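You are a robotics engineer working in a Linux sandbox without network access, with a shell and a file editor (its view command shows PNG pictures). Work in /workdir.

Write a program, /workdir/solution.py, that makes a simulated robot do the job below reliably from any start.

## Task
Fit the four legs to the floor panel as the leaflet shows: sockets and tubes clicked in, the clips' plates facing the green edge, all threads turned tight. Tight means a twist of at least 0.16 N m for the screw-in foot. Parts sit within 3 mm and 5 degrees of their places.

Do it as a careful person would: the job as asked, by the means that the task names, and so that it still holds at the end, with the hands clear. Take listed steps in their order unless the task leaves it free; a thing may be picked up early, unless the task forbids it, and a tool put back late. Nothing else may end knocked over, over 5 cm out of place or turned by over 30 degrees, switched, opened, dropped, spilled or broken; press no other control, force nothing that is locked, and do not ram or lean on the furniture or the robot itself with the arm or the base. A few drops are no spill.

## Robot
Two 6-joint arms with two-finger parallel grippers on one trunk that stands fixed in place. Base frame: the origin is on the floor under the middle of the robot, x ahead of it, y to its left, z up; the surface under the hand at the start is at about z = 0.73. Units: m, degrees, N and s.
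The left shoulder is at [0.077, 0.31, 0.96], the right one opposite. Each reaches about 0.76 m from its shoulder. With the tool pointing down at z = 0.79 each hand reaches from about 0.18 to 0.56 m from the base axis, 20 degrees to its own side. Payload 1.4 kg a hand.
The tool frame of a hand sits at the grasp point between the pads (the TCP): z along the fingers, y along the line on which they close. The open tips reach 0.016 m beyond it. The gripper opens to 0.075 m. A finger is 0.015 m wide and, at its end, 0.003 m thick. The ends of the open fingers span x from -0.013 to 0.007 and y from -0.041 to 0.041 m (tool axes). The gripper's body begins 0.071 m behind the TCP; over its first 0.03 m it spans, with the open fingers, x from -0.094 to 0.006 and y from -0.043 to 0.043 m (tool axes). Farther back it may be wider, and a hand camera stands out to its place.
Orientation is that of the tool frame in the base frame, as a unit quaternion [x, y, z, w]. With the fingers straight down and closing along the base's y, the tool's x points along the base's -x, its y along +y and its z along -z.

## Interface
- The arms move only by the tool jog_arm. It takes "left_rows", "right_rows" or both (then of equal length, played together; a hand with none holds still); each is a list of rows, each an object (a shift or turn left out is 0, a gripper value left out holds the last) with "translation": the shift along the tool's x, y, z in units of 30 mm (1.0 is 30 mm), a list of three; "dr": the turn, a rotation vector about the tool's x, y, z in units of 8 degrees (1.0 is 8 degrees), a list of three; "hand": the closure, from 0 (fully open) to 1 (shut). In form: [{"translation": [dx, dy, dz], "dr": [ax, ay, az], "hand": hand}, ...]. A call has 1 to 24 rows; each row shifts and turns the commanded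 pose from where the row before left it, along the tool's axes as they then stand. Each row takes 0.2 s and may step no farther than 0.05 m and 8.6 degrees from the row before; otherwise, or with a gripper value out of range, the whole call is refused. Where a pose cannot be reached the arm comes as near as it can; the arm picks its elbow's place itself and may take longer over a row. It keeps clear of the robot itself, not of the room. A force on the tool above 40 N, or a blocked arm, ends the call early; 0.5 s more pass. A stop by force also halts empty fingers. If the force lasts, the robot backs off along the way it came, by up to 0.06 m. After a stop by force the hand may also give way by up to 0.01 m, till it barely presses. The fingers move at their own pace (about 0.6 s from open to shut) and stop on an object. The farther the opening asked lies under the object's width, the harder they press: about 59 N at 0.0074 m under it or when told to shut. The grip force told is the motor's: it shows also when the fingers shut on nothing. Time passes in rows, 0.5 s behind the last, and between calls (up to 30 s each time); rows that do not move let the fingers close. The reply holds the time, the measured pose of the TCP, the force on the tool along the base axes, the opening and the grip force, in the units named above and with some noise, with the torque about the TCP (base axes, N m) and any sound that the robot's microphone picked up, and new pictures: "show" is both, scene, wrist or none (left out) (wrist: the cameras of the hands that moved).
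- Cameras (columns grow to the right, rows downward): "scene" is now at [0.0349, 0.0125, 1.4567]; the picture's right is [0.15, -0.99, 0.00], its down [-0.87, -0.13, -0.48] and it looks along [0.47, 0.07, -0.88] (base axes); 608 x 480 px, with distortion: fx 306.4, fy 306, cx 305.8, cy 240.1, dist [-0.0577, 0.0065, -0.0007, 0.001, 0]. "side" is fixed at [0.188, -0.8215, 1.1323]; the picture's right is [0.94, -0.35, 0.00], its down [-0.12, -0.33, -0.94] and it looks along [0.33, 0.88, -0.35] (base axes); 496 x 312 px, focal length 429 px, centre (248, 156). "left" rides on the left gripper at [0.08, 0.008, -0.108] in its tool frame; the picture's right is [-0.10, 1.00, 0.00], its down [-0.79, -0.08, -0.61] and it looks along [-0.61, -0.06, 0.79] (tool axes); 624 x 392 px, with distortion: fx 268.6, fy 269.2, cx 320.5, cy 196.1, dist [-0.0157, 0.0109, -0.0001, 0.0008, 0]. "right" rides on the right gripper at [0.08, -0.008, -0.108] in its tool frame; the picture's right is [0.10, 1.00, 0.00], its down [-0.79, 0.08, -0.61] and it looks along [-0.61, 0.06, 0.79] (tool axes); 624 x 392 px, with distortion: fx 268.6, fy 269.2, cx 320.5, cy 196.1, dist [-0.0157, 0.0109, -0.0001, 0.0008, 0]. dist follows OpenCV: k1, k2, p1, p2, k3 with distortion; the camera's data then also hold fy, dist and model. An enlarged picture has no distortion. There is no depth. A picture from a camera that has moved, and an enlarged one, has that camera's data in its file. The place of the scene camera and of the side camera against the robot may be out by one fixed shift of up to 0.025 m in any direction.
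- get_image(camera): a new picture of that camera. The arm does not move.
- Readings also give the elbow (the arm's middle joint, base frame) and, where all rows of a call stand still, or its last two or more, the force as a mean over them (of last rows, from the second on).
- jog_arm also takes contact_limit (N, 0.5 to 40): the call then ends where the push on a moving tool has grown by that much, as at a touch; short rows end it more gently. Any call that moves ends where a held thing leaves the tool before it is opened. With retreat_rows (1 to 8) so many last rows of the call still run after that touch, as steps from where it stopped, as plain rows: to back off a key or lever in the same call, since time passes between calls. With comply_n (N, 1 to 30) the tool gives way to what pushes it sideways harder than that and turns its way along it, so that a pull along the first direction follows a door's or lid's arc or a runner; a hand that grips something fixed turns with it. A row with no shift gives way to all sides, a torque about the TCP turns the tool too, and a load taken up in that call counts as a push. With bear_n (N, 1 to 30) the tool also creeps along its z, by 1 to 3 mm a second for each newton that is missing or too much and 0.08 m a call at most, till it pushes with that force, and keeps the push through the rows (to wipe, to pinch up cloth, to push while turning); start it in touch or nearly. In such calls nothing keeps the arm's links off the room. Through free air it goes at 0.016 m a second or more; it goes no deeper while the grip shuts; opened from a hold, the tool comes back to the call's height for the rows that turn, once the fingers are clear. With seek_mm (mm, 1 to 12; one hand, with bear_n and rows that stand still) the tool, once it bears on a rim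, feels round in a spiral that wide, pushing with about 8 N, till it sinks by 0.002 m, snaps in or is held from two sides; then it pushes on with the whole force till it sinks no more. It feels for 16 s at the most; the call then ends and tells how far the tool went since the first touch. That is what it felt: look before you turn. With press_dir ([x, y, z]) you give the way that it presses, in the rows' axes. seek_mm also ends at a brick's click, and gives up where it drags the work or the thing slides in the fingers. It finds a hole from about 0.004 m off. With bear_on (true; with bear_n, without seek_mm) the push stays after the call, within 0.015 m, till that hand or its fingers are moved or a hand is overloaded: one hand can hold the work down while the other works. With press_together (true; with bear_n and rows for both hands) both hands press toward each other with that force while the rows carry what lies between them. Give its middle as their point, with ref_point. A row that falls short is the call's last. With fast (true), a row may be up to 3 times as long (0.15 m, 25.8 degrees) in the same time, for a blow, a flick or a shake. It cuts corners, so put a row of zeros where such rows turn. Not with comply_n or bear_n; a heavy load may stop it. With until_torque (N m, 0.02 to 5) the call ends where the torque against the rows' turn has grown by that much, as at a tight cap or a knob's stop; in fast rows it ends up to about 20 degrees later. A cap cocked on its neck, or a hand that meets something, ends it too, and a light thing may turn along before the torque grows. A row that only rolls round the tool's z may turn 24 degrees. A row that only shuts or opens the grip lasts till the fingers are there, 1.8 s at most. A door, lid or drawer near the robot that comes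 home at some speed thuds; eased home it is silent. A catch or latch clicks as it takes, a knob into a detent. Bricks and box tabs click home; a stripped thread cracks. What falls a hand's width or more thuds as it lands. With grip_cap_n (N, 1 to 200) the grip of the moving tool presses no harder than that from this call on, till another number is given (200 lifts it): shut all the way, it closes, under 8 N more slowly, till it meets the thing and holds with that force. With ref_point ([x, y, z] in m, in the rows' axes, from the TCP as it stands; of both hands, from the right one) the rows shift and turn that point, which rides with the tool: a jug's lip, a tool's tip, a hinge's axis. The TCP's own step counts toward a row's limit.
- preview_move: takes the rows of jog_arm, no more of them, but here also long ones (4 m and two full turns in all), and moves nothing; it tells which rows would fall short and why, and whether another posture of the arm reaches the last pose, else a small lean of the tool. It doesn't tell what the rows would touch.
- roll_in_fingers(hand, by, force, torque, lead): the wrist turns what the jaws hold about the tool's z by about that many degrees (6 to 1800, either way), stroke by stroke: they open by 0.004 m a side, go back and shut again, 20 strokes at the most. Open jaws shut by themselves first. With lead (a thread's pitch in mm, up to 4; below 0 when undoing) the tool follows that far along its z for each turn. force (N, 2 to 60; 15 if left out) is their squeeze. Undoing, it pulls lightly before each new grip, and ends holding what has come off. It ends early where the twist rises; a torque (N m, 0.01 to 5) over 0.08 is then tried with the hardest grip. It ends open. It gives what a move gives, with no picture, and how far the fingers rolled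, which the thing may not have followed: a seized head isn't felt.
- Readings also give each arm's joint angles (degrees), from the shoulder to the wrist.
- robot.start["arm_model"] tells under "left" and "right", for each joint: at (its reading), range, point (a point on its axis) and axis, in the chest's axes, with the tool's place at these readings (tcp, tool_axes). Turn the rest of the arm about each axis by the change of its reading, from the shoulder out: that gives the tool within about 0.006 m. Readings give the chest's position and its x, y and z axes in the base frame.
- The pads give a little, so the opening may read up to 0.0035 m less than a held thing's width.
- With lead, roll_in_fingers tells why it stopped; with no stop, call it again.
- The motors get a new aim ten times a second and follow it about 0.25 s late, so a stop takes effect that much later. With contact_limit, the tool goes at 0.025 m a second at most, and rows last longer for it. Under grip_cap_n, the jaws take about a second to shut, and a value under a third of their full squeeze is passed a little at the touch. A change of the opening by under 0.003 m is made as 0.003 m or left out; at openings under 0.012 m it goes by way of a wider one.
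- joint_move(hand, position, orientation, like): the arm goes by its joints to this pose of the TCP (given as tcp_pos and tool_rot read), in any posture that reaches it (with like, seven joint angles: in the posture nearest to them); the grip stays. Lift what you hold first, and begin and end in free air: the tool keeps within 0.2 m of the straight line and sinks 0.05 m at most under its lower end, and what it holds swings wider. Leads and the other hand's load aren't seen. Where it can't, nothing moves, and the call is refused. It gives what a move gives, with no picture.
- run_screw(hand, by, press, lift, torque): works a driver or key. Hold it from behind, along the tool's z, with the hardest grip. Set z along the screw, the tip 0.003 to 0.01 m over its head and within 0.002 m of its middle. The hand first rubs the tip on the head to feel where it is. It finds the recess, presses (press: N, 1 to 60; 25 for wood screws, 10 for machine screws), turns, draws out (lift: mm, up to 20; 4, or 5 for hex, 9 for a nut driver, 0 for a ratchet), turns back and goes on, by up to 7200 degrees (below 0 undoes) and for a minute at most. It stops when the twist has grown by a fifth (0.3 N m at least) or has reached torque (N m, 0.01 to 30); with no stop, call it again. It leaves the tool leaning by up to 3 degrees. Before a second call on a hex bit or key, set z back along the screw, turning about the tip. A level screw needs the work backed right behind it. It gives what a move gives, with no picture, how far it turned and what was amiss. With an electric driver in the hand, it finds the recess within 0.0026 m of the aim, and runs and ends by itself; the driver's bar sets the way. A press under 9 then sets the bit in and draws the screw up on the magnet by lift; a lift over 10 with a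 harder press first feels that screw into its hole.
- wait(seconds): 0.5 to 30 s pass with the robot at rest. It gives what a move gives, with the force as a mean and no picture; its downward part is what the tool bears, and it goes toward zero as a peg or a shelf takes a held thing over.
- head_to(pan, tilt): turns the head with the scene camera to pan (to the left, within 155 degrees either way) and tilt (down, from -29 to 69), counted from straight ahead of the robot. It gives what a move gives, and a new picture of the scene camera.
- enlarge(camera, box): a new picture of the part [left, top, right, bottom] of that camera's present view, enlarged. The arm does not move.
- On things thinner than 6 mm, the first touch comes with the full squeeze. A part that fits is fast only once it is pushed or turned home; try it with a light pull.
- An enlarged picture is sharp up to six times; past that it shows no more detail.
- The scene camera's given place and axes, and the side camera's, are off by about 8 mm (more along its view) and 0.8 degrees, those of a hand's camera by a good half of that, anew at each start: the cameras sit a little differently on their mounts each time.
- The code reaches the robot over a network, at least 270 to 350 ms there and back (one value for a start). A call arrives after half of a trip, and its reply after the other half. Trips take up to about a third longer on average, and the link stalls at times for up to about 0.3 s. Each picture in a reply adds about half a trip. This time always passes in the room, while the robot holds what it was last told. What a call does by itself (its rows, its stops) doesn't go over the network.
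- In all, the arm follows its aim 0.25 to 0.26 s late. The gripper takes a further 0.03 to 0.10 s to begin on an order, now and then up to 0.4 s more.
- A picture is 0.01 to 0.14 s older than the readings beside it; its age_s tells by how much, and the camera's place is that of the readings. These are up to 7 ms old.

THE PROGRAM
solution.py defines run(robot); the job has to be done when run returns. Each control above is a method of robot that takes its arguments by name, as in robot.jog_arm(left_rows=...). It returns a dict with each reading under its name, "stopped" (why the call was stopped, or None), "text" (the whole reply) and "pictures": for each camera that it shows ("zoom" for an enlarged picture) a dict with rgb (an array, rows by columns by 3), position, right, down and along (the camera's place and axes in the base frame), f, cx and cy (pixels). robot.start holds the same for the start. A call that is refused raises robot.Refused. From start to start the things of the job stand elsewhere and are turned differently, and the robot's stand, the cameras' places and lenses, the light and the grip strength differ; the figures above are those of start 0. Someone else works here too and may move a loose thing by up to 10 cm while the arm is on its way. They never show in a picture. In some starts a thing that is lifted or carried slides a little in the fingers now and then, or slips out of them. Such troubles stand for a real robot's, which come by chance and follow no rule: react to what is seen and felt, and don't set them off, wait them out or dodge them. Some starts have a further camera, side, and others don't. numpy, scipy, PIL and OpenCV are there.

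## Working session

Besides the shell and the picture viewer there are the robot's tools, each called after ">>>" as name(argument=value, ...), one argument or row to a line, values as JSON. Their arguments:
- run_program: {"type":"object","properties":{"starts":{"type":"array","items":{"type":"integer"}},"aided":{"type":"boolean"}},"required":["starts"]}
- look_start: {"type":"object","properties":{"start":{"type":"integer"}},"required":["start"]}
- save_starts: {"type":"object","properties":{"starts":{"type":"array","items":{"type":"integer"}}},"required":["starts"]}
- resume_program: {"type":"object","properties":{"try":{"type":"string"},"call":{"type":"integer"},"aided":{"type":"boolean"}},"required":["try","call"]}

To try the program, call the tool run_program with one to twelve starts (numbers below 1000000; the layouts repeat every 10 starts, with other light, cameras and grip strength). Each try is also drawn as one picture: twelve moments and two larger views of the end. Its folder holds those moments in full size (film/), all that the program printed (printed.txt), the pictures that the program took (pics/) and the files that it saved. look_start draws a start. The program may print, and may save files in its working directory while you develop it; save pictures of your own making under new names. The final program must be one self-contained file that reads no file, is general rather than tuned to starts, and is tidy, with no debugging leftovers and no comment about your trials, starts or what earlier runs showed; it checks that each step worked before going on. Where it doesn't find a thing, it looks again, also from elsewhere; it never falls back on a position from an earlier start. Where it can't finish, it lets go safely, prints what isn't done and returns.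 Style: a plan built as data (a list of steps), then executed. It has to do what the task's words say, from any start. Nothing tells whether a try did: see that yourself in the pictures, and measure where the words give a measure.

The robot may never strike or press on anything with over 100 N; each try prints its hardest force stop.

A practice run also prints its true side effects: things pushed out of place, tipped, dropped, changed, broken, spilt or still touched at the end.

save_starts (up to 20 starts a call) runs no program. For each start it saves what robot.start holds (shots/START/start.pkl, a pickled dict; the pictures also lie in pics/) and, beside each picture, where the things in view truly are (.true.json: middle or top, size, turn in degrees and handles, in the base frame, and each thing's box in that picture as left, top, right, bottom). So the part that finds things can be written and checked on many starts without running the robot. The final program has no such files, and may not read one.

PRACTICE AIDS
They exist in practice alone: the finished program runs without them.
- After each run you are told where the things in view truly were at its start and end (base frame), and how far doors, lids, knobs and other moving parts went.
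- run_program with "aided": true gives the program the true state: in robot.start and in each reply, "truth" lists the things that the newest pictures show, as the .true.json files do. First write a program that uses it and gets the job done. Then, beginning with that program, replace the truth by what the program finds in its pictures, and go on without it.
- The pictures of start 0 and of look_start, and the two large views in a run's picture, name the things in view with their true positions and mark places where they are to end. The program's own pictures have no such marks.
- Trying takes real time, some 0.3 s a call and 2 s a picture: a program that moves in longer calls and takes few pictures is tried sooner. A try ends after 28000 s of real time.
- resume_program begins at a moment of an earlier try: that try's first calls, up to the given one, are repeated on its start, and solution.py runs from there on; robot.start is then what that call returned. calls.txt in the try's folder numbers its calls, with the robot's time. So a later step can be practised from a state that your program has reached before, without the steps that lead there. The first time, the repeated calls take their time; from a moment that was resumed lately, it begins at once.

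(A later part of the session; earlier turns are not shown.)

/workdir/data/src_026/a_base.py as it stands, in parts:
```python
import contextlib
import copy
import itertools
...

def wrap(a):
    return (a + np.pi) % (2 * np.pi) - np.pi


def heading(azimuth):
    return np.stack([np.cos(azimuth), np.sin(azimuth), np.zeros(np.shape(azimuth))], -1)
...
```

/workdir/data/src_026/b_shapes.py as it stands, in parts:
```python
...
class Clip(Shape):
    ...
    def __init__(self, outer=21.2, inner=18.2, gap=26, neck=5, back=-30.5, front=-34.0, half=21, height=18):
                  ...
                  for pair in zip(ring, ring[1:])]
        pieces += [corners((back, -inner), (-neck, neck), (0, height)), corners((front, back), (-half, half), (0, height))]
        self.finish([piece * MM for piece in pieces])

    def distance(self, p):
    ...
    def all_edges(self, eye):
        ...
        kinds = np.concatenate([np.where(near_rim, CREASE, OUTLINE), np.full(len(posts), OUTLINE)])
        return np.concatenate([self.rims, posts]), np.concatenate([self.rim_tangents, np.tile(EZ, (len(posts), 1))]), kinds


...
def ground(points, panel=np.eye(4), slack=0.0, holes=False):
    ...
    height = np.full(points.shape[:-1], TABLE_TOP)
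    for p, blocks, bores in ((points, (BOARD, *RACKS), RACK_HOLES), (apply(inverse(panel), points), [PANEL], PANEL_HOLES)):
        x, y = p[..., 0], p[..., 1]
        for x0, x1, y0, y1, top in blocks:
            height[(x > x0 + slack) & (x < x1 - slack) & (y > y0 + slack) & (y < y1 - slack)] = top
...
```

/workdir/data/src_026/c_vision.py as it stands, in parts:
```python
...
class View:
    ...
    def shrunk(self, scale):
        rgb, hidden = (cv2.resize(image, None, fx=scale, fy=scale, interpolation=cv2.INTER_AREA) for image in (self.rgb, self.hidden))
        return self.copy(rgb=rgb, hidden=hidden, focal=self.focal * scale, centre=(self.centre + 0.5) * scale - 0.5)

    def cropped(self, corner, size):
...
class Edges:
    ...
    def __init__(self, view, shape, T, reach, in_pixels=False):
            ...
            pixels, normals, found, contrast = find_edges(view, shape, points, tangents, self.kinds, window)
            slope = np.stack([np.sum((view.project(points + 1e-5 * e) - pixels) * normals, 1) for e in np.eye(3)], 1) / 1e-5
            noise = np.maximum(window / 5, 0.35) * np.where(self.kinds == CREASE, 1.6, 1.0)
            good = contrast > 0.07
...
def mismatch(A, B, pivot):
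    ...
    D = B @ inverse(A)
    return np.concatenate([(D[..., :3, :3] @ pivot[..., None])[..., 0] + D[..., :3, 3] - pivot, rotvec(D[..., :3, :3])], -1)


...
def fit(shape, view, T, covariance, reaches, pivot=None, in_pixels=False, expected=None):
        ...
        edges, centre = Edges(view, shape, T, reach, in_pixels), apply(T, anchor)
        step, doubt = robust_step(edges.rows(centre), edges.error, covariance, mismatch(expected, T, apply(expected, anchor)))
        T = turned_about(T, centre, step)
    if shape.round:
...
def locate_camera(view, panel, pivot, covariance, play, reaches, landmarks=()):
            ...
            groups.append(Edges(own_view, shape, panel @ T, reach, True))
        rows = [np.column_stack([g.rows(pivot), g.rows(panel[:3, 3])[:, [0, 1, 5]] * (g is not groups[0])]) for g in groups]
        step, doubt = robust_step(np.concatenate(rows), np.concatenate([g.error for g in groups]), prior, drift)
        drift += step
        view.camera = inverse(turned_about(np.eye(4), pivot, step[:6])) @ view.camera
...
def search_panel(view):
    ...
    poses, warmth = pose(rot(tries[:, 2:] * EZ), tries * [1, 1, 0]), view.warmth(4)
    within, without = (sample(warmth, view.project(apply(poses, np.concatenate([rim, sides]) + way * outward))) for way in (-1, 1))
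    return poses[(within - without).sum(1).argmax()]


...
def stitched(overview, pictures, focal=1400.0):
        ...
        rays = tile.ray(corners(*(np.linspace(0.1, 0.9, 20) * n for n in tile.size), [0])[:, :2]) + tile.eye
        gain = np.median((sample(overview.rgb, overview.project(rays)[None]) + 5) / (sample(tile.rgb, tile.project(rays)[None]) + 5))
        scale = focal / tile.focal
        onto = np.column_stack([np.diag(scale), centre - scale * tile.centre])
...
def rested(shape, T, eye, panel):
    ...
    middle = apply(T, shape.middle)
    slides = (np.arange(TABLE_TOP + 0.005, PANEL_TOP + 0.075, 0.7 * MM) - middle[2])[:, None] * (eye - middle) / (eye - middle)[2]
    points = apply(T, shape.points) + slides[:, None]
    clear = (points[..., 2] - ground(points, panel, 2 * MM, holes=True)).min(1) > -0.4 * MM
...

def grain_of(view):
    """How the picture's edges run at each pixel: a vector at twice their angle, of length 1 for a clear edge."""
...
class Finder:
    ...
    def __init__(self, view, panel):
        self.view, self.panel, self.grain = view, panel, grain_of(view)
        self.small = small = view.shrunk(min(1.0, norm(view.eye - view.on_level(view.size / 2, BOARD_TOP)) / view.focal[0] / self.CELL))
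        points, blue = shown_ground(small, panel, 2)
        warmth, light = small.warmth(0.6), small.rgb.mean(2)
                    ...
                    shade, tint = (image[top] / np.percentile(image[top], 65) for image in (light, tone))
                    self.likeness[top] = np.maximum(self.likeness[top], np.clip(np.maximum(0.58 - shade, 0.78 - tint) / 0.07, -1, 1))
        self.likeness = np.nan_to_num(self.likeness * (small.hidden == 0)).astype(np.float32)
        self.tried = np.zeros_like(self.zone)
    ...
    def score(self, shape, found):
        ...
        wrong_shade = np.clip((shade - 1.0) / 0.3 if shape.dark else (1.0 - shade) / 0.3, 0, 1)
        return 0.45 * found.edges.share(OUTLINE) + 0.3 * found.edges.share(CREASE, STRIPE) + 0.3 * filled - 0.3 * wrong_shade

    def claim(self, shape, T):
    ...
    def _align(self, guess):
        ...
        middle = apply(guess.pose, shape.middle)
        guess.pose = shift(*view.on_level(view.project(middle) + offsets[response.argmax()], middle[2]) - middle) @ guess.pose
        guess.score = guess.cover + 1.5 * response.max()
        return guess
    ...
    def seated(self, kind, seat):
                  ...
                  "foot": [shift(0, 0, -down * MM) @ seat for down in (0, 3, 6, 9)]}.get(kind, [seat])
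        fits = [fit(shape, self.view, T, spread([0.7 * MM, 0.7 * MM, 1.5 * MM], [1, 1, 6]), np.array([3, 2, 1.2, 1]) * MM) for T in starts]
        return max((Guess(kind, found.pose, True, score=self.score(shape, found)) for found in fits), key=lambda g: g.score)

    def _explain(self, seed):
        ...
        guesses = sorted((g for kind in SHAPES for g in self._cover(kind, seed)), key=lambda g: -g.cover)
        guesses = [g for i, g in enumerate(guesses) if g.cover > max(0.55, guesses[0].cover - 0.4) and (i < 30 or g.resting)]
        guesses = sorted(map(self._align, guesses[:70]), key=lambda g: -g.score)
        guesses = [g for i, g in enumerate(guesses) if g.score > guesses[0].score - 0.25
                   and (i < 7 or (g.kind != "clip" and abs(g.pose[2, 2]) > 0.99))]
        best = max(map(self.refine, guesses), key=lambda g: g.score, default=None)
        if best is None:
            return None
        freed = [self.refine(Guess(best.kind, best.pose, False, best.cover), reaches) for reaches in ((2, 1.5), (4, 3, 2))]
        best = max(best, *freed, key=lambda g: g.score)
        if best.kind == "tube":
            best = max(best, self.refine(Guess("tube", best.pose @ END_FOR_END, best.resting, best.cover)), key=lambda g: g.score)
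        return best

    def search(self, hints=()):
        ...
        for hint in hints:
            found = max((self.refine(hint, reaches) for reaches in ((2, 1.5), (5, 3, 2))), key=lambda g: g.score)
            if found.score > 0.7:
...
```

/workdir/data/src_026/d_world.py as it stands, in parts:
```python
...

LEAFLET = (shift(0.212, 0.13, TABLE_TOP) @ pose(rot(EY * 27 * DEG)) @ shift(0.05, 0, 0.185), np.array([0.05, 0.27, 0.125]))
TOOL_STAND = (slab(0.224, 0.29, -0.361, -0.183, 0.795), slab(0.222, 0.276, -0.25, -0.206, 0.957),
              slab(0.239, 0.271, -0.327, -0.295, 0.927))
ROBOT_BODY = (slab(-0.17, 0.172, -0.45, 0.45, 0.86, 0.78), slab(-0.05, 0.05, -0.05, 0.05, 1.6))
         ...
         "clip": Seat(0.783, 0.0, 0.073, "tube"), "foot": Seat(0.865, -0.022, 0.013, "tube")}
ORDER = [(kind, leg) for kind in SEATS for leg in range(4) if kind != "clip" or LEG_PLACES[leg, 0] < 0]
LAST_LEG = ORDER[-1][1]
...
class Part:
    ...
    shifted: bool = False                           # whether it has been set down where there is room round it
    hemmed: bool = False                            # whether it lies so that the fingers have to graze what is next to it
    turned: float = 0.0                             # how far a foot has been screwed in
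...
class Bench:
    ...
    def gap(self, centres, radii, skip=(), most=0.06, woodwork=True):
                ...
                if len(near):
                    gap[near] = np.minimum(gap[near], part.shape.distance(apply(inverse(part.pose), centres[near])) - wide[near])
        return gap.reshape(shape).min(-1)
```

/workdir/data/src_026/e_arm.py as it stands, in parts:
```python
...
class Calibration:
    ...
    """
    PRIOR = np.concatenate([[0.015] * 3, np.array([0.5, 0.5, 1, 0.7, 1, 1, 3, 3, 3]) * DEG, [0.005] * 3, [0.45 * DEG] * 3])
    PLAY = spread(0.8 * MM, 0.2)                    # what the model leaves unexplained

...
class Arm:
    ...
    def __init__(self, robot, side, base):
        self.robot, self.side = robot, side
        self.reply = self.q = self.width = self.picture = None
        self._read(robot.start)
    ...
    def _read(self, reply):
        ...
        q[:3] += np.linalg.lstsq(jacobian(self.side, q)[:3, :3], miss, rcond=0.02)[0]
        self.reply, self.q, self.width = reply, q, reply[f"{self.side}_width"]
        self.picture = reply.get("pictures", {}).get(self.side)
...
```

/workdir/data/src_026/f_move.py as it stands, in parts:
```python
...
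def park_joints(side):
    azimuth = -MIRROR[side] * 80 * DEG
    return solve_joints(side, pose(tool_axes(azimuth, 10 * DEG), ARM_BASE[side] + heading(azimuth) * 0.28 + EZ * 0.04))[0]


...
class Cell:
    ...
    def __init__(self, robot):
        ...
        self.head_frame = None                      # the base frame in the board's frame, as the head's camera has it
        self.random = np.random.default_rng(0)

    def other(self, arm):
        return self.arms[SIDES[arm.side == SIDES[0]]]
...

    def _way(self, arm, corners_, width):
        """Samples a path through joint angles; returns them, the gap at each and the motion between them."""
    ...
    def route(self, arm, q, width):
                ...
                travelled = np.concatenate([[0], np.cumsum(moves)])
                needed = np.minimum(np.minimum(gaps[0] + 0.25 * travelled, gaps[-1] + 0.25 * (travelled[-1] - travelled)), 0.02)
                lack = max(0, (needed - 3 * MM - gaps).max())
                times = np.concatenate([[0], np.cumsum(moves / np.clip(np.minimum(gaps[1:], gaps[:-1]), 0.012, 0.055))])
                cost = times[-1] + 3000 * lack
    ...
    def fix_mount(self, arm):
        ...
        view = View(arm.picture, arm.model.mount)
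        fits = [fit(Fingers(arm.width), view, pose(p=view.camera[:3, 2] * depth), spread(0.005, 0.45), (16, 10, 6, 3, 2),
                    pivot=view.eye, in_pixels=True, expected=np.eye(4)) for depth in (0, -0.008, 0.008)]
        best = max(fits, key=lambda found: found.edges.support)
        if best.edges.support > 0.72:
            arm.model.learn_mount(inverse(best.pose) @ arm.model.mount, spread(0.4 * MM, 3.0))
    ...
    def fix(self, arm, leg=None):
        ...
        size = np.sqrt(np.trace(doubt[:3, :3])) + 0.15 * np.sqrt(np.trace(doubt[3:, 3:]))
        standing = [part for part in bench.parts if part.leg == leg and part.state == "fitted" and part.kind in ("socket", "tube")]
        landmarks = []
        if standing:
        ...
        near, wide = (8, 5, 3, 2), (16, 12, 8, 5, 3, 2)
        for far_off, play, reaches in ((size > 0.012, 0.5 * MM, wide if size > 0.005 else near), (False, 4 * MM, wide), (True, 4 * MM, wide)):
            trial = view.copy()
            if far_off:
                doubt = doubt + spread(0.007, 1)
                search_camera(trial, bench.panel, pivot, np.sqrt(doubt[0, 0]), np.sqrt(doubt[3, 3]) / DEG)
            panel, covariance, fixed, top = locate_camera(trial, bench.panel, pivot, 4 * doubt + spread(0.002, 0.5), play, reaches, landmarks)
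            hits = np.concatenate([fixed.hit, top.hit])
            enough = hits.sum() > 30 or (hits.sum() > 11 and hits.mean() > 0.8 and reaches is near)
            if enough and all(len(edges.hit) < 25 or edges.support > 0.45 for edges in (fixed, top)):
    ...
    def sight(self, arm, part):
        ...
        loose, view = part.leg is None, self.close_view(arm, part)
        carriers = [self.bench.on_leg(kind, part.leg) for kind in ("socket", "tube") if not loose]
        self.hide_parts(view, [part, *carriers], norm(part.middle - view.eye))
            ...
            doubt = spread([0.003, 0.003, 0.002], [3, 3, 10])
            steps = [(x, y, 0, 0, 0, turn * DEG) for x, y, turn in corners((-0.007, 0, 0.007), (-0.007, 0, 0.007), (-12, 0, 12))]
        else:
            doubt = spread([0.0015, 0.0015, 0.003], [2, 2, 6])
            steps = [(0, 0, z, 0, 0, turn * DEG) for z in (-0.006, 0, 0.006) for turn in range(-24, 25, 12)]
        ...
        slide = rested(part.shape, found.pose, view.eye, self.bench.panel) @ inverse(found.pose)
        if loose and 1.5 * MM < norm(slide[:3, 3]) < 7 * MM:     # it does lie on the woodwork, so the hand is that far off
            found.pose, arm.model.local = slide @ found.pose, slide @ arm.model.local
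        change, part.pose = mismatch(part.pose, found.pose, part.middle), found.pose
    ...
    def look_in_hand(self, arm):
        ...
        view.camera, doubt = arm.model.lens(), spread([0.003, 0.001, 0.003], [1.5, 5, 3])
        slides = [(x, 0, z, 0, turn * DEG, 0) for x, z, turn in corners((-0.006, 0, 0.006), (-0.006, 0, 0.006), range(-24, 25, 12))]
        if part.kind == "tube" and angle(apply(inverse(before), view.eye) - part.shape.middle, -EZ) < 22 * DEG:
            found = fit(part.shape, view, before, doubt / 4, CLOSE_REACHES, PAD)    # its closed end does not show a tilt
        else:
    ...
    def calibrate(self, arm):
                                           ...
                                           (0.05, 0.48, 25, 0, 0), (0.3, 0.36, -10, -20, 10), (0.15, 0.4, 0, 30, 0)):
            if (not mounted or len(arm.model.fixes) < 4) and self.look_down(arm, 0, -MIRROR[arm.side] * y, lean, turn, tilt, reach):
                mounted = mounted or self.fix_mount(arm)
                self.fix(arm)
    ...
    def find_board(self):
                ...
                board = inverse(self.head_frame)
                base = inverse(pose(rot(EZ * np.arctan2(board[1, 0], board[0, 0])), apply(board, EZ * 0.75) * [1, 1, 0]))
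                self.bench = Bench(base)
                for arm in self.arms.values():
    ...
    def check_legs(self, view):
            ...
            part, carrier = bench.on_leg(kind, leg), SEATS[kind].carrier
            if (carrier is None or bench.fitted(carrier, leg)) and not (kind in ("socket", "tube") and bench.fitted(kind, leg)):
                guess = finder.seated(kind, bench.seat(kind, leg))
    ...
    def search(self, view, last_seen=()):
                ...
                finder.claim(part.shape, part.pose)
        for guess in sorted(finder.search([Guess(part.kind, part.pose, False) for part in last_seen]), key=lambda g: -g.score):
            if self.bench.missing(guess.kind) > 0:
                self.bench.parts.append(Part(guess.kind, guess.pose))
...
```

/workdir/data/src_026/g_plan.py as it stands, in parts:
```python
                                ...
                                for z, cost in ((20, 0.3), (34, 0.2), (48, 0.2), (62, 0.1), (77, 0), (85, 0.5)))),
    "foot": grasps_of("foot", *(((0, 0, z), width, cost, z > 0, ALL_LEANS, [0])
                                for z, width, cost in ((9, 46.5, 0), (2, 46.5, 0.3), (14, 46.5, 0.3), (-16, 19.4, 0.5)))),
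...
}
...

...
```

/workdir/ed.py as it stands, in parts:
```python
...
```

```bash
cd /workdir && export OMP_NUM_THREADS=1 OPENBLAS_NUM_THREADS=1; cp -r src data/src_pre_tidy; cat > tidy1.py <<'E'
from ed import rep
rep('a','import contextlib\n','''"""Fits the four legs of the kit to the floor panel: sockets, tubes, plinth clips and screw-in feet.

The head's camera finds the board and the parts. The hands' cameras tell where the soft arms truly are, where a part
lies and how it sits in the fingers. A planner picks the arm and grasp for each part, and a place to regrip it where
one grasp will not do. Clicks are heard, the twist of a foot is felt, and the finished work is looked over.
The plan and its execution are at the end of the file.
"""
import contextlib
''')
rep('a','''def wrap(a):
    return (a + np.pi) % (2 * np.pi) - np.pi


''','')
rep('b','''        pieces += [corners((back, -inner), (-neck, neck), (0, height)), corners((front, back), (-half, half), (0, height))]
''','''        pieces += [corners((back, -inner), (-neck, neck), (0, height)),
                   corners((front, back), (-half, half), (0, height))]
''')
rep('b','''        return np.concatenate([self.rims, posts]), np.concatenate([self.rim_tangents, np.tile(EZ, (len(posts), 1))]), kinds
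''','''        tangents = np.concatenate([self.rim_tangents, np.tile(EZ, (len(posts), 1))])
        return np.concatenate([self.rims, posts]), tangents, kinds
''')
rep('b','''    for p, blocks, bores in ((points, (BOARD, *RACKS), RACK_HOLES), (apply(inverse(panel), points), [PANEL], PANEL_HOLES)):
''','''    for p, blocks, bores in ((points, (BOARD, *RACKS), RACK_HOLES),
                             (apply(inverse(panel), points), [PANEL], PANEL_HOLES)):
''')
rep('c','''        rgb, hidden = (cv2.resize(image, None, fx=scale, fy=scale, interpolation=cv2.INTER_AREA) for image in (self.rgb, self.hidden))
''','''        rgb, hidden = (cv2.resize(image, None, fx=scale, fy=scale, interpolation=cv2.INTER_AREA)
                       for image in (self.rgb, self.hidden))
''')
rep('c','''            slope = np.stack([np.sum((view.project(points + 1e-5 * e) - pixels) * normals, 1) for e in np.eye(3)], 1) / 1e-5
''','''            slope = np.sum((view.project(points + 1e-5 * np.eye(3)[:, None]) - pixels) * normals, 2).T / 1e-5
''')
rep('c','''    return np.concatenate([(D[..., :3, :3] @ pivot[..., None])[..., 0] + D[..., :3, 3] - pivot, rotvec(D[..., :3, :3])], -1)
''','''    moved = (D[..., :3, :3] @ pivot[..., None])[..., 0] + D[..., :3, 3]
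    return np.concatenate([moved - pivot, rotvec(D[..., :3, :3])], -1)
''')
rep('c','''        step, doubt = robust_step(edges.rows(centre), edges.error, covariance, mismatch(expected, T, apply(expected, anchor)))
''','''        drift = mismatch(expected, T, apply(expected, anchor))
        step, doubt = robust_step(edges.rows(centre), edges.error, covariance, drift)
''')
rep('c','''        rows = [np.column_stack([g.rows(pivot), g.rows(panel[:3, 3])[:, [0, 1, 5]] * (g is not groups[0])]) for g in groups]
''','''        rows = [np.column_stack([g.rows(pivot), g.rows(panel[:3, 3])[:, [0, 1, 5]] * (g is not groups[0])])
                for g in groups]
''')
rep('c','''    within, without = (sample(warmth, view.project(apply(poses, np.concatenate([rim, sides]) + way * outward))) for way in (-1, 1))
''','''    within, without = (sample(warmth, view.project(apply(poses, np.concatenate([rim, sides]) + way * outward)))
                       for way in (-1, 1))
''')
rep('c','''        gain = np.median((sample(overview.rgb, overview.project(rays)[None]) + 5) / (sample(tile.rgb, tile.project(rays)[None]) + 5))
''','''        gain = np.median(np.divide(*(sample(v.rgb, v.project(rays)[None]) + 5 for v in (overview, tile))))
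''')
rep('c','''    slides = (np.arange(TABLE_TOP + 0.005, PANEL_TOP + 0.075, 0.7 * MM) - middle[2])[:, None] * (eye - middle) / (eye - middle)[2]
''','''    rises = np.arange(TABLE_TOP + 0.005, PANEL_TOP + 0.075, 0.7 * MM) - middle[2]
    slides = rises[:, None] * (eye - middle) / (eye - middle)[2]
''')
rep('c','''        self.small = small = view.shrunk(min(1.0, norm(view.eye - view.on_level(view.size / 2, BOARD_TOP)) / view.focal[0] / self.CELL))
''','''        pixel = norm(view.eye - view.on_level(view.size / 2, BOARD_TOP)) / view.focal[0]
        self.small = small = view.shrunk(min(1.0, pixel / self.CELL))
''')
rep('c','''                    self.likeness[top] = np.maximum(self.likeness[top], np.clip(np.maximum(0.58 - shade, 0.78 - tint) / 0.07, -1, 1))
''','''                    unlike_wood = np.clip(np.maximum(0.58 - shade, 0.78 - tint) / 0.07, -1, 1)
                    self.likeness[top] = np.maximum(self.likeness[top], unlike_wood)
''')
rep('c','''        return 0.45 * found.edges.share(OUTLINE) + 0.3 * found.edges.share(CREASE, STRIPE) + 0.3 * filled - 0.3 * wrong_shade
''','''        return 0.45 * found.edges.share(OUTLINE) + 0.3 * (found.edges.share(CREASE, STRIPE) + filled - wrong_shade)
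''')
rep('c','''        guess.pose = shift(*view.on_level(view.project(middle) + offsets[response.argmax()], middle[2]) - middle) @ guess.pose
''','''        better = view.on_level(view.project(middle) + offsets[response.argmax()], middle[2])
        guess.pose = shift(*better - middle) @ guess.pose
''')
rep('c','''        fits = [fit(shape, self.view, T, spread([0.7 * MM, 0.7 * MM, 1.5 * MM], [1, 1, 6]), np.array([3, 2, 1.2, 1]) * MM) for T in starts]
        return max((Guess(kind, found.pose, True, score=self.score(shape, found)) for found in fits), key=lambda g: g.score)
''','''        doubt = spread([0.7 * MM, 0.7 * MM, 1.5 * MM], [1, 1, 6])
        fits = [fit(shape, self.view, T, doubt, np.array([3, 2, 1.2, 1]) * MM) for T in starts]
        return max((Guess(kind, found.pose, True, score=self.score(shape, found)) for found in fits), key=by_score)
''')
rep('c','''def grain_of(view):''','''def by_score(guess):
    return guess.score


def grain_of(view):''')
rep('c','''        guesses = [g for i, g in enumerate(guesses) if g.cover > max(0.55, guesses[0].cover - 0.4) and (i < 30 or g.resting)]
        guesses = sorted(map(self._align, guesses[:70]), key=lambda g: -g.score)
''','''        guesses = [g for i, g in enumerate(guesses) if g.cover > max(0.55, guesses[0].cover - 0.4)
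                   and (i < 30 or g.resting)]
        guesses = sorted(map(self._align, guesses[:70]), key=by_score, reverse=True)
''')
rep('c','''        best = max(map(self.refine, guesses), key=lambda g: g.score, default=None)
''','''        best = max(map(self.refine, guesses), key=by_score, default=None)
''')
rep('c','''        freed = [self.refine(Guess(best.kind, best.pose, False, best.cover), reaches) for reaches in ((2, 1.5), (4, 3, 2))]
        best = max(best, *freed, key=lambda g: g.score)
        if best.kind == "tube":
            best = max(best, self.refine(Guess("tube", best.pose @ END_FOR_END, best.resting, best.cover)), key=lambda g: g.score)
''','''        freed = Guess(best.kind, best.pose, False, best.cover)
        best = max(best, self.refine(freed), self.refine(freed, (4, 3, 2)), key=by_score)
        if best.kind == "tube":
            turned = Guess("tube", best.pose @ END_FOR_END, best.resting, best.cover)
            best = max(best, self.refine(turned), key=by_score)
''')
rep('c','''(5, 3, 2))), key=lambda g: g.score)''','''(5, 3, 2))), key=by_score)''')
rep('d','''LEAFLET = (shift(0.212, 0.13, TABLE_TOP) @ pose(rot(EY * 27 * DEG)) @ shift(0.05, 0, 0.185), np.array([0.05, 0.27, 0.125]))
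''','''LEAFLET = (shift(0.212, 0.13, TABLE_TOP) @ pose(rot(EY * 27 * DEG)) @ shift(0.05, 0, 0.185),
           np.array([0.05, 0.27, 0.125]))
''')
rep('d','# whether it lies so that the fingers have to graze what is next to it','# whether the fingers have to graze what is next to it')
rep('d','''                    gap[near] = np.minimum(gap[near], part.shape.distance(apply(inverse(part.pose), centres[near])) - wide[near])
''','''                    distance = part.shape.distance(apply(inverse(part.pose), centres[near]))
                    gap[near] = np.minimum(gap[near], distance - wide[near])
''')
rep('e','''    PRIOR = np.concatenate([[0.015] * 3, np.array([0.5, 0.5, 1, 0.7, 1, 1, 3, 3, 3]) * DEG, [0.005] * 3, [0.45 * DEG] * 3])
''','''    PRIOR = np.concatenate([[0.015] * 3, np.radians([0.5, 0.5, 1]), np.radians([0.7, 1, 1, 3, 3, 3]),
                            [0.005] * 3, [0.45 * DEG] * 3])
''')
rep('e','self.reply = self.q = self.width','self.q = self.width')
rep('e','self.reply, self.q, self.width = reply, q, reply[','self.q, self.width = q, reply[')
rep('f','''    return solve_joints(side, pose(tool_axes(azimuth, 10 * DEG), ARM_BASE[side] + heading(azimuth) * 0.28 + EZ * 0.04))[0]
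''','''    place = ARM_BASE[side] + heading(azimuth) * 0.28 + EZ * 0.04
    return solve_joints(side, pose(tool_axes(azimuth, 10 * DEG), place))[0]
''')
rep('f','''                needed = np.minimum(np.minimum(gaps[0] + 0.25 * travelled, gaps[-1] + 0.25 * (travelled[-1] - travelled)), 0.02)
                lack = max(0, (needed - 3 * MM - gaps).max())
''','''                needed = np.minimum(gaps[0] + 0.25 * travelled, gaps[-1] + 0.25 * (travelled[-1] - travelled))
                lack = max(0, (np.minimum(needed, 0.02) - 3 * MM - gaps).max())
''')
rep('f','''        fits = [fit(Fingers(arm.width), view, pose(p=view.camera[:3, 2] * depth), spread(0.005, 0.45), (16, 10, 6, 3, 2),
                    pivot=view.eye, in_pixels=True, expected=np.eye(4)) for depth in (0, -0.008, 0.008)]
''','''        fits = [fit(Fingers(arm.width), view, pose(p=view.camera[:3, 2] * depth), spread(0.005, 0.45),
                    (16, 10, 6, 3, 2), pivot=view.eye, in_pixels=True, expected=np.eye(4))
                for depth in (0, -0.008, 0.008)]
''')
rep('f','''        standing = [part for part in bench.parts if part.leg == leg and part.state == "fitted" and part.kind in ("socket", "tube")]
''','''        standing = [bench.on_leg(kind, leg) for kind in SNAP_IN if leg is not None and bench.fitted(kind, leg)]
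''')
rep('f','''        for far_off, play, reaches in ((size > 0.012, 0.5 * MM, wide if size > 0.005 else near), (False, 4 * MM, wide), (True, 4 * MM, wide)):
''','''        for far_off, play, reaches in ((size > 0.012, 0.5 * MM, wide if size > 0.005 else near),
                                       (False, 4 * MM, wide), (True, 4 * MM, wide)):
''')
rep('f','''            panel, covariance, fixed, top = locate_camera(trial, bench.panel, pivot, 4 * doubt + spread(0.002, 0.5), play, reaches, landmarks)
''','''            panel, covariance, fixed, top = locate_camera(trial, bench.panel, pivot, 4 * doubt + spread(0.002, 0.5),
                                                          play, reaches, landmarks)
''')
rep('f','''            steps = [(x, y, 0, 0, 0, turn * DEG) for x, y, turn in corners((-0.007, 0, 0.007), (-0.007, 0, 0.007), (-12, 0, 12))]
''','''            steps = [(x, y, 0, 0, 0, turn * DEG)
                     for x, y, turn in corners((-0.007, 0, 0.007), (-0.007, 0, 0.007), (-12, 0, 12))]
''')
rep('f','''        if loose and 1.5 * MM < norm(slide[:3, 3]) < 7 * MM:     # it does lie on the woodwork, so the hand is that far off
''','''        if loose and 1.5 * MM < norm(slide[:3, 3]) < 7 * MM:    # it lies on the woodwork, so the hand is that far off
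''')
rep('f','''        slides = [(x, 0, z, 0, turn * DEG, 0) for x, z, turn in corners((-0.006, 0, 0.006), (-0.006, 0, 0.006), range(-24, 25, 12))]
''','''        slides = [(x, 0, z, 0, turn * DEG, 0)
                  for x, z, turn in corners((-0.006, 0, 0.006), (-0.006, 0, 0.006), range(-24, 25, 12))]
''')
rep('f','''CLOSE_REACHES, PAD)    # its closed end does not show a tilt''','''CLOSE_REACHES, PAD)    # its closed end shows no tilt''')
rep('f','''            if (not mounted or len(arm.model.fixes) < 4) and self.look_down(arm, 0, -MIRROR[arm.side] * y, lean, turn, tilt, reach):
''','''            needed = not mounted or len(arm.model.fixes) < 4
            if needed and self.look_down(arm, 0, -MIRROR[arm.side] * y, lean, turn, tilt, reach):
''')
rep('f','''                base = inverse(pose(rot(EZ * np.arctan2(board[1, 0], board[0, 0])), apply(board, EZ * 0.75) * [1, 1, 0]))
''','''                yaw = np.arctan2(board[1, 0], board[0, 0])
                base = inverse(pose(rot(EZ * yaw), apply(board, EZ * 0.75) * [1, 1, 0]))
''')
rep('f','''not (kind in ("socket", "tube") and bench.fitted(kind, leg)):''','''not (kind in SNAP_IN and bench.fitted(kind, leg)):''')
rep('f','''        for guess in sorted(finder.search([Guess(part.kind, part.pose, False) for part in last_seen]), key=lambda g: -g.score):
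''','''        hints = [Guess(part.kind, part.pose, False) for part in last_seen]
        for guess in sorted(finder.search(hints), key=by_score, reverse=True):
''')
rep('f','''for kind in ("socket", "tube") if not loose]''','''for kind in SNAP_IN if not loose]''')
rep('g','''kind in ("socket", "tube"):''','''kind in SNAP_IN:''')
rep('d','''ORDER = [''','''SNAP_IN = ("socket", "tube")
ORDER = [''')
rep('g','''    "foot": grasps_of("foot", *(((0, 0, z), width, cost, z > 0, ALL_LEANS, [0])
                                for z, width, cost in ((9, 46.5, 0), (2, 46.5, 0.3), (14, 46.5, 0.3), (-16, 19.4, 0.5)))),
''','''    "foot": grasps_of("foot", *(((0, 0, z), 46.5, cost, True, ALL_LEANS, [0])
                                for z, cost in ((9, 0), (2, 0.3), (14, 0.3))),
                      ((0, 0, -16), 19.4, 0.5, False, ALL_LEANS, [0])),
''')
rep('g','''                      *(((-7.5, y, 17), 53, 2, False, (-110, -90, -70, -35, -20, 0, 20, 32, 40, 46, 70, 90, 110), (90, -90))
                        for y in (-12, 12))),
''','''                      *(((-7.5, y, 17), 53, 2, False, (-110, -90, -70, -35, -20, 0, 20, 32, 40, 46, 70, 90, 110),
                         (90, -90)) for y in (-12, 12))),
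''')
rep('g','''            way = [at @ shift(0, 0, -back) for back in (0, 0.018, STAND_OFF)] + [shift(0, 0, up) @ at for up in (lift / 2, lift)]
''','''            way = [at @ shift(0, 0, -back) for back in (0, 0.018, STAND_OFF)]
            way += [shift(0, 0, up) @ at for up in (lift / 2, lift)]
''')
rep('g','''            costs[spins] += weigh_entries(self.bench, self.arms[a], self.tools[g, spins], self.grasps[g].width, self.part, self.lift)[0]
''','''            costs[spins] += weigh_entries(self.bench, self.arms[a], self.tools[g, spins], self.grasps[g].width,
                                          self.part, self.lift)[0]
''')
rep('g','Poses at which a part can be set down, spread over the flat and free places of the woodwork; the roomiest first.','Poses at which a part can be set down, spread over the flat and free woodwork; the roomiest first.')
rep('g','''            return Move(first.part, goal.arms[a], goal.grasps[g], None if second is goal else second.place, to_go[chain_[0]])
''','''            place = None if second is goal else second.place
            return Move(first.part, goal.arms[a], goal.grasps[g], place, to_go[chain_[0]])
''')
rep('g','The arm and grasp with which a foot on its leg is best turned, and the spins at which a stroke begins and ends.','The arm and grasp that best turn a foot on its leg, and the spins at which a stroke begins and ends.')
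rep('g','''                if length * step > 20 * DEG and room[3, (first + length // 2) % len(tools)] > 2 * DEG and merit > best[0]:
''','''                midway = (first + length // 2) % len(tools)
                if length * step > 20 * DEG and room[3, midway] > 2 * DEG and merit > best[0]:
''')
rep('h','''    poses = bench.seat("clip", clip.leg) @ pose(rot(np.linspace(askew, 0, int(abs(askew) / (4 * DEG)) + 2)[1:, None] * EZ))
''','''    turns = np.linspace(askew, 0, int(abs(askew) / (4 * DEG)) + 2)[1:]
    poses = bench.seat("clip", clip.leg) @ pose(rot(turns[:, None] * EZ))
''')
rep('i','except (Trouble, cell.robot.Refused) as trouble','except cell.setbacks as trouble',2)
rep('f','''        self.random = np.random.default_rng(0)
''','''        self.random = np.random.default_rng(0)
        self.setbacks = (Trouble, robot.Refused, np.linalg.LinAlgError, cv2.error)
''')
rep('dry.py','c.rng=rng\n','c.rng=rng; c.setbacks=(Trouble,)\n')
E
python tidy1.py && sed -i 's/chain_/trail/g' src/g_plan.py && sed -i 's/corners_/stops/g' src/f_move.py && grep -n "cheapest_trail\|cheapest_chain" src/g_plan.py | head -3; sed -n 1,12p exp/dbg.py; cat exp/common.py | head -30; grep -n "wrap(" exp/dbg.py exp/common.py dry.py pl.py det.py ws.py | head; for f in src/*.py; do awk -v f=$f 'length>120{print f":"NR": "$0}' $f; done
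```

```text
196:def cheapest_chain(sources, stations, goal, bias, direct):
241:    stations, move = [], cheapest_chain(sources, [], goal, bias, not then)
247:            move = cheapest_chain(sources, stations, goal, bias, not then)
PANELS={0:(.476,.11),1:(.476,-.04),2:(.526,.06),3:(.476,.11),4:(.426,.06),5:(.426,.01),6:(.476,.11),7:(.476,-.09),8:(.476,.01),9:(.426,.11)}
ORIGIN=np.array([PANELS[START%10][0]-.001,PANELS[START%10][1],0])
KINDS={'leg socket':'socket','leg tube':'tube','plinth clip':'clip','screw-in foot':'foot'}
G=globals(); REC=None; LOG=None; LAST={}; RESUME=None; STOP_AFTER=None; MOST_TROUBLES=99; CELL=None
def six(d): return '(%s|%s)'%(' '.join('%.1f'%x for x in d[:3]*1e3),' '.join('%.1f'%x for x in d[3:]/DEG))
def mm(p): return '('+' '.join('%.1f'%(x*1e3) for x in p)+')'
def dg(p): return '('+' '.join('%.1f'%(x/DEG) for x in p)+')'
def log(*a): print('%4d %4.0f'%(REC.n,REC.t),*a,file=LOG,flush=True)
def overlay(view,shape,T,im=None):
    if im is None:
        im=(255*np.minimum(view.rgb/255.,1)**.6).astype(np.uint8); im[view.hidden>0]=im[view.hidden>0]*[1,.8,1]
    P,t,K=shape.edges(apply(inverse(T),view.eye)); uv=view.project(apply(T,P)); ok=view.shows(uv)
import resource, pickle, time, os, sys, traceback, re
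np.set_printoptions(precision=4,suppress=True,linewidth=200)
START=int(os.getcwd().split('start')[-1]) if 'start' in os.getcwd() else 0
class Rec:
    """dev recorder"""
    def __init__(s, robot):
        s._r=robot; s.Refused=robot.Refused; s.start=robot.start; s.f=open('log.pkl','wb'); s.n=0; s.t=0; s.truth=None; s.last=None; s.pics={}
        s._save('start',{},robot.start)
    def _save(s,name,k,r):
        r=dict(r); s.t=r.get('time',s.t); s.last=r
        if r.get('truth') and r.get('pictures'): s.truth=r['truth']
        if not r.get('stopped'): r.pop('text',None)
        r['pictures']={c:dict(p,rgb=cv2.imencode('.jpg',p['rgb'],[cv2.IMWRITE_JPEG_QUALITY,95])[1]) for c,p in r.get('pictures',{}).items()}
        pickle.dump((s.n,name,k,r),s.f); s.f.flush()
    def note(s,tag,**k):
        pickle.dump((s.n,'note',{'tag':tag},dict(k,pictures={})),s.f); s.f.flush()
    def __getattr__(s,name):
        def f(**k):
            s.n+=1
            r=getattr(s._r,name)(**k); s._save(name,k,r); return r
        return f
```

```bash
cd /workdir && export OMP_NUM_THREADS=1 OPENBLAS_NUM_THREADS=1; python - <<'E'
from ed import rep
rep('exp/dbg.py',"@hook(Arm,'twist')","@hook(Arm,'_read')\ndef _(old,arm,reply): arm.reply=reply; old(arm,reply)\n@hook(Arm,'twist')")
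E
(timeout 400 python det.py 0123456789 > /tmp/det.txt 2>&1 &); timeout 200 python dry.py 300 312 2>&1 | cut -c1-200; sleep 45; cat /tmp/det.txt | cut -c1-150 | tail -14; sed -n 1,25p ws.py
```

```text
300 ok takes 16 4s 
301 ok takes 19 6s 
302 ok takes 18 10s 
303 ok takes 16 5s 
304 ok takes 15 4s 
305 ok takes 19 7s 
306 ok takes 17 5s 
307 ok takes 17 5s 
308 ok takes 19 6s 
309 ok takes 16 6s 
310 ok takes 21 16s 
311 ok takes 18 6s 
0 14 12.7s sup 0.73 0.99 [-0.1  0. ] s0.88 f0.83 t0.83 s0.86 s0.88 f0.82 s0.87 f0.89 f0.82 t0.85 t0.74 t0.77 c0.88 c0.85
1 14 10.6s sup 0.71 0.99 [-0.1 -0.1] s0.94 f0.88 s0.96 s0.99 s0.88 f0.78 f0.91 t0.69 f0.78 t0.82 t0.80 t0.79 c0.82 c0.87
2 14 11.0s sup 0.75 0.99 [0.  0.1] s0.92 f0.86 f0.85 t0.91 t0.73 s0.87 s0.85 t0.76 s0.85 f0.79 t0.66 c0.82 c0.85 f0.83
3 14 11.0s sup 0.67 0.99 [-0.2  0. ] s0.83 s1.01 f0.84 f0.81 f0.79 f0.81 t0.90 t0.85 s0.88 t0.87 s0.98 t0.70 c0.78 c0.82
4 14 14.6s sup 0.66 0.99 [-0. -0.] f0.91 f0.91 s0.85 t0.74 s0.86 s0.95 f0.91 s0.91 f0.83 t0.71 t0.78 t0.79 c0.85 c0.86
5 14 11.0s sup 0.82 0.99 [ 0.1 -0.1] s0.87 f0.95 f0.72 f0.90 s0.96 t0.77 s0.88 f0.86 s0.92 t0.78 t0.85 t0.79 c0.87 c0.82
6 14 11.4s sup 0.73 0.99 [-0.  -0.1] s0.90 f0.83 s0.97 s0.98 
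   BAD foot/screw-in foot [3. 0. 0.] t55+6 0.74
   t0.84 f0.91 t0.85 t0.78 s0.85 t0.77 f0.66 c0.87 c0.84
7 14 8.9s sup 0.72 0.99 [-0.  -0.1] f0.88 f0.86 s0.96 s0.84 s0.89 f0.80 t0.79 t0.65 t0.83 s0.89 f0.83 t0.85 c0.83 c0.86
8 14 11.2s sup 0.70 0.99 [ 0.2 -0. ] s0.81 s0.97 t0.81 f0.81 t0.75 t0.75 f0.91 f0.88 f0.89 s0.86 t0.83 s0.83 c0.88 c0.70
9 14 10.9s sup 0.73 0.99 [ 0. -0.] s0.92 f0.92 f0.87 f0.75 s0.75 s0.89 t0.87 s0.88 f0.86 t0.80 t0.79 t0.81 c0.77 c0.89
# wrist searches replayed: ws(run, n of the failed sight) -> cell, view
from ck import *
import os
LOGS={}
def ws(run,n):
    if run not in LOGS: LOGS.clear(); LOGS[run]=load(run,False)
    L=LOGS[run]; c=restore(run,max(k for k in (int(f[:-4]) for f in os.listdir('runs/%s/ck'%run)) if k<=n))
    note=[r for m,nm,k,r in L if m==n and nm=='note'][0]
    side,r=[(s,r) for m,nm,k,r in L if m<=n and nm!='note' for s in SIDES if s in r['pictures']][-1]
    arm=c.arms[side]; arm.width=r[side+'_width']
    return c,c.hide_hand(View(dec(r['pictures'][side]),note['camera']),arm),note
class Replay:
    def __init__(s,L,n): s.it=iter([(nm,r) for m,nm,k,r in L if m>=n and nm!='note'])
    def __getattr__(s,name):
        def f(**k):
            nm,r=next(s.it); assert nm==name,(nm,name); return dict(r,pictures={c:dec(p) for c,p in r['pictures'].items()})
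        return f
def hs(run,n):
    """the head view whose last call is n"""
    if run not in LOGS: LOGS.clear(); LOGS[run]=load(run,False)
    L=LOGS[run]; c=restore(run,min(k for k in (int(f[:-4]) for f in os.listdir('runs/%s/ck'%run)) if k>=n))
    m,k=[(m,k) for m,nm,k,r in L if nm=='head_to' and m<=n][-1]; c.robot=Replay(L,m)
    return c,c.head_view(**k)
```

```bash
cd /workdir && ./mk.sh exp/opt.py; cp -r src data/src_027
```

```text
(no output)
```

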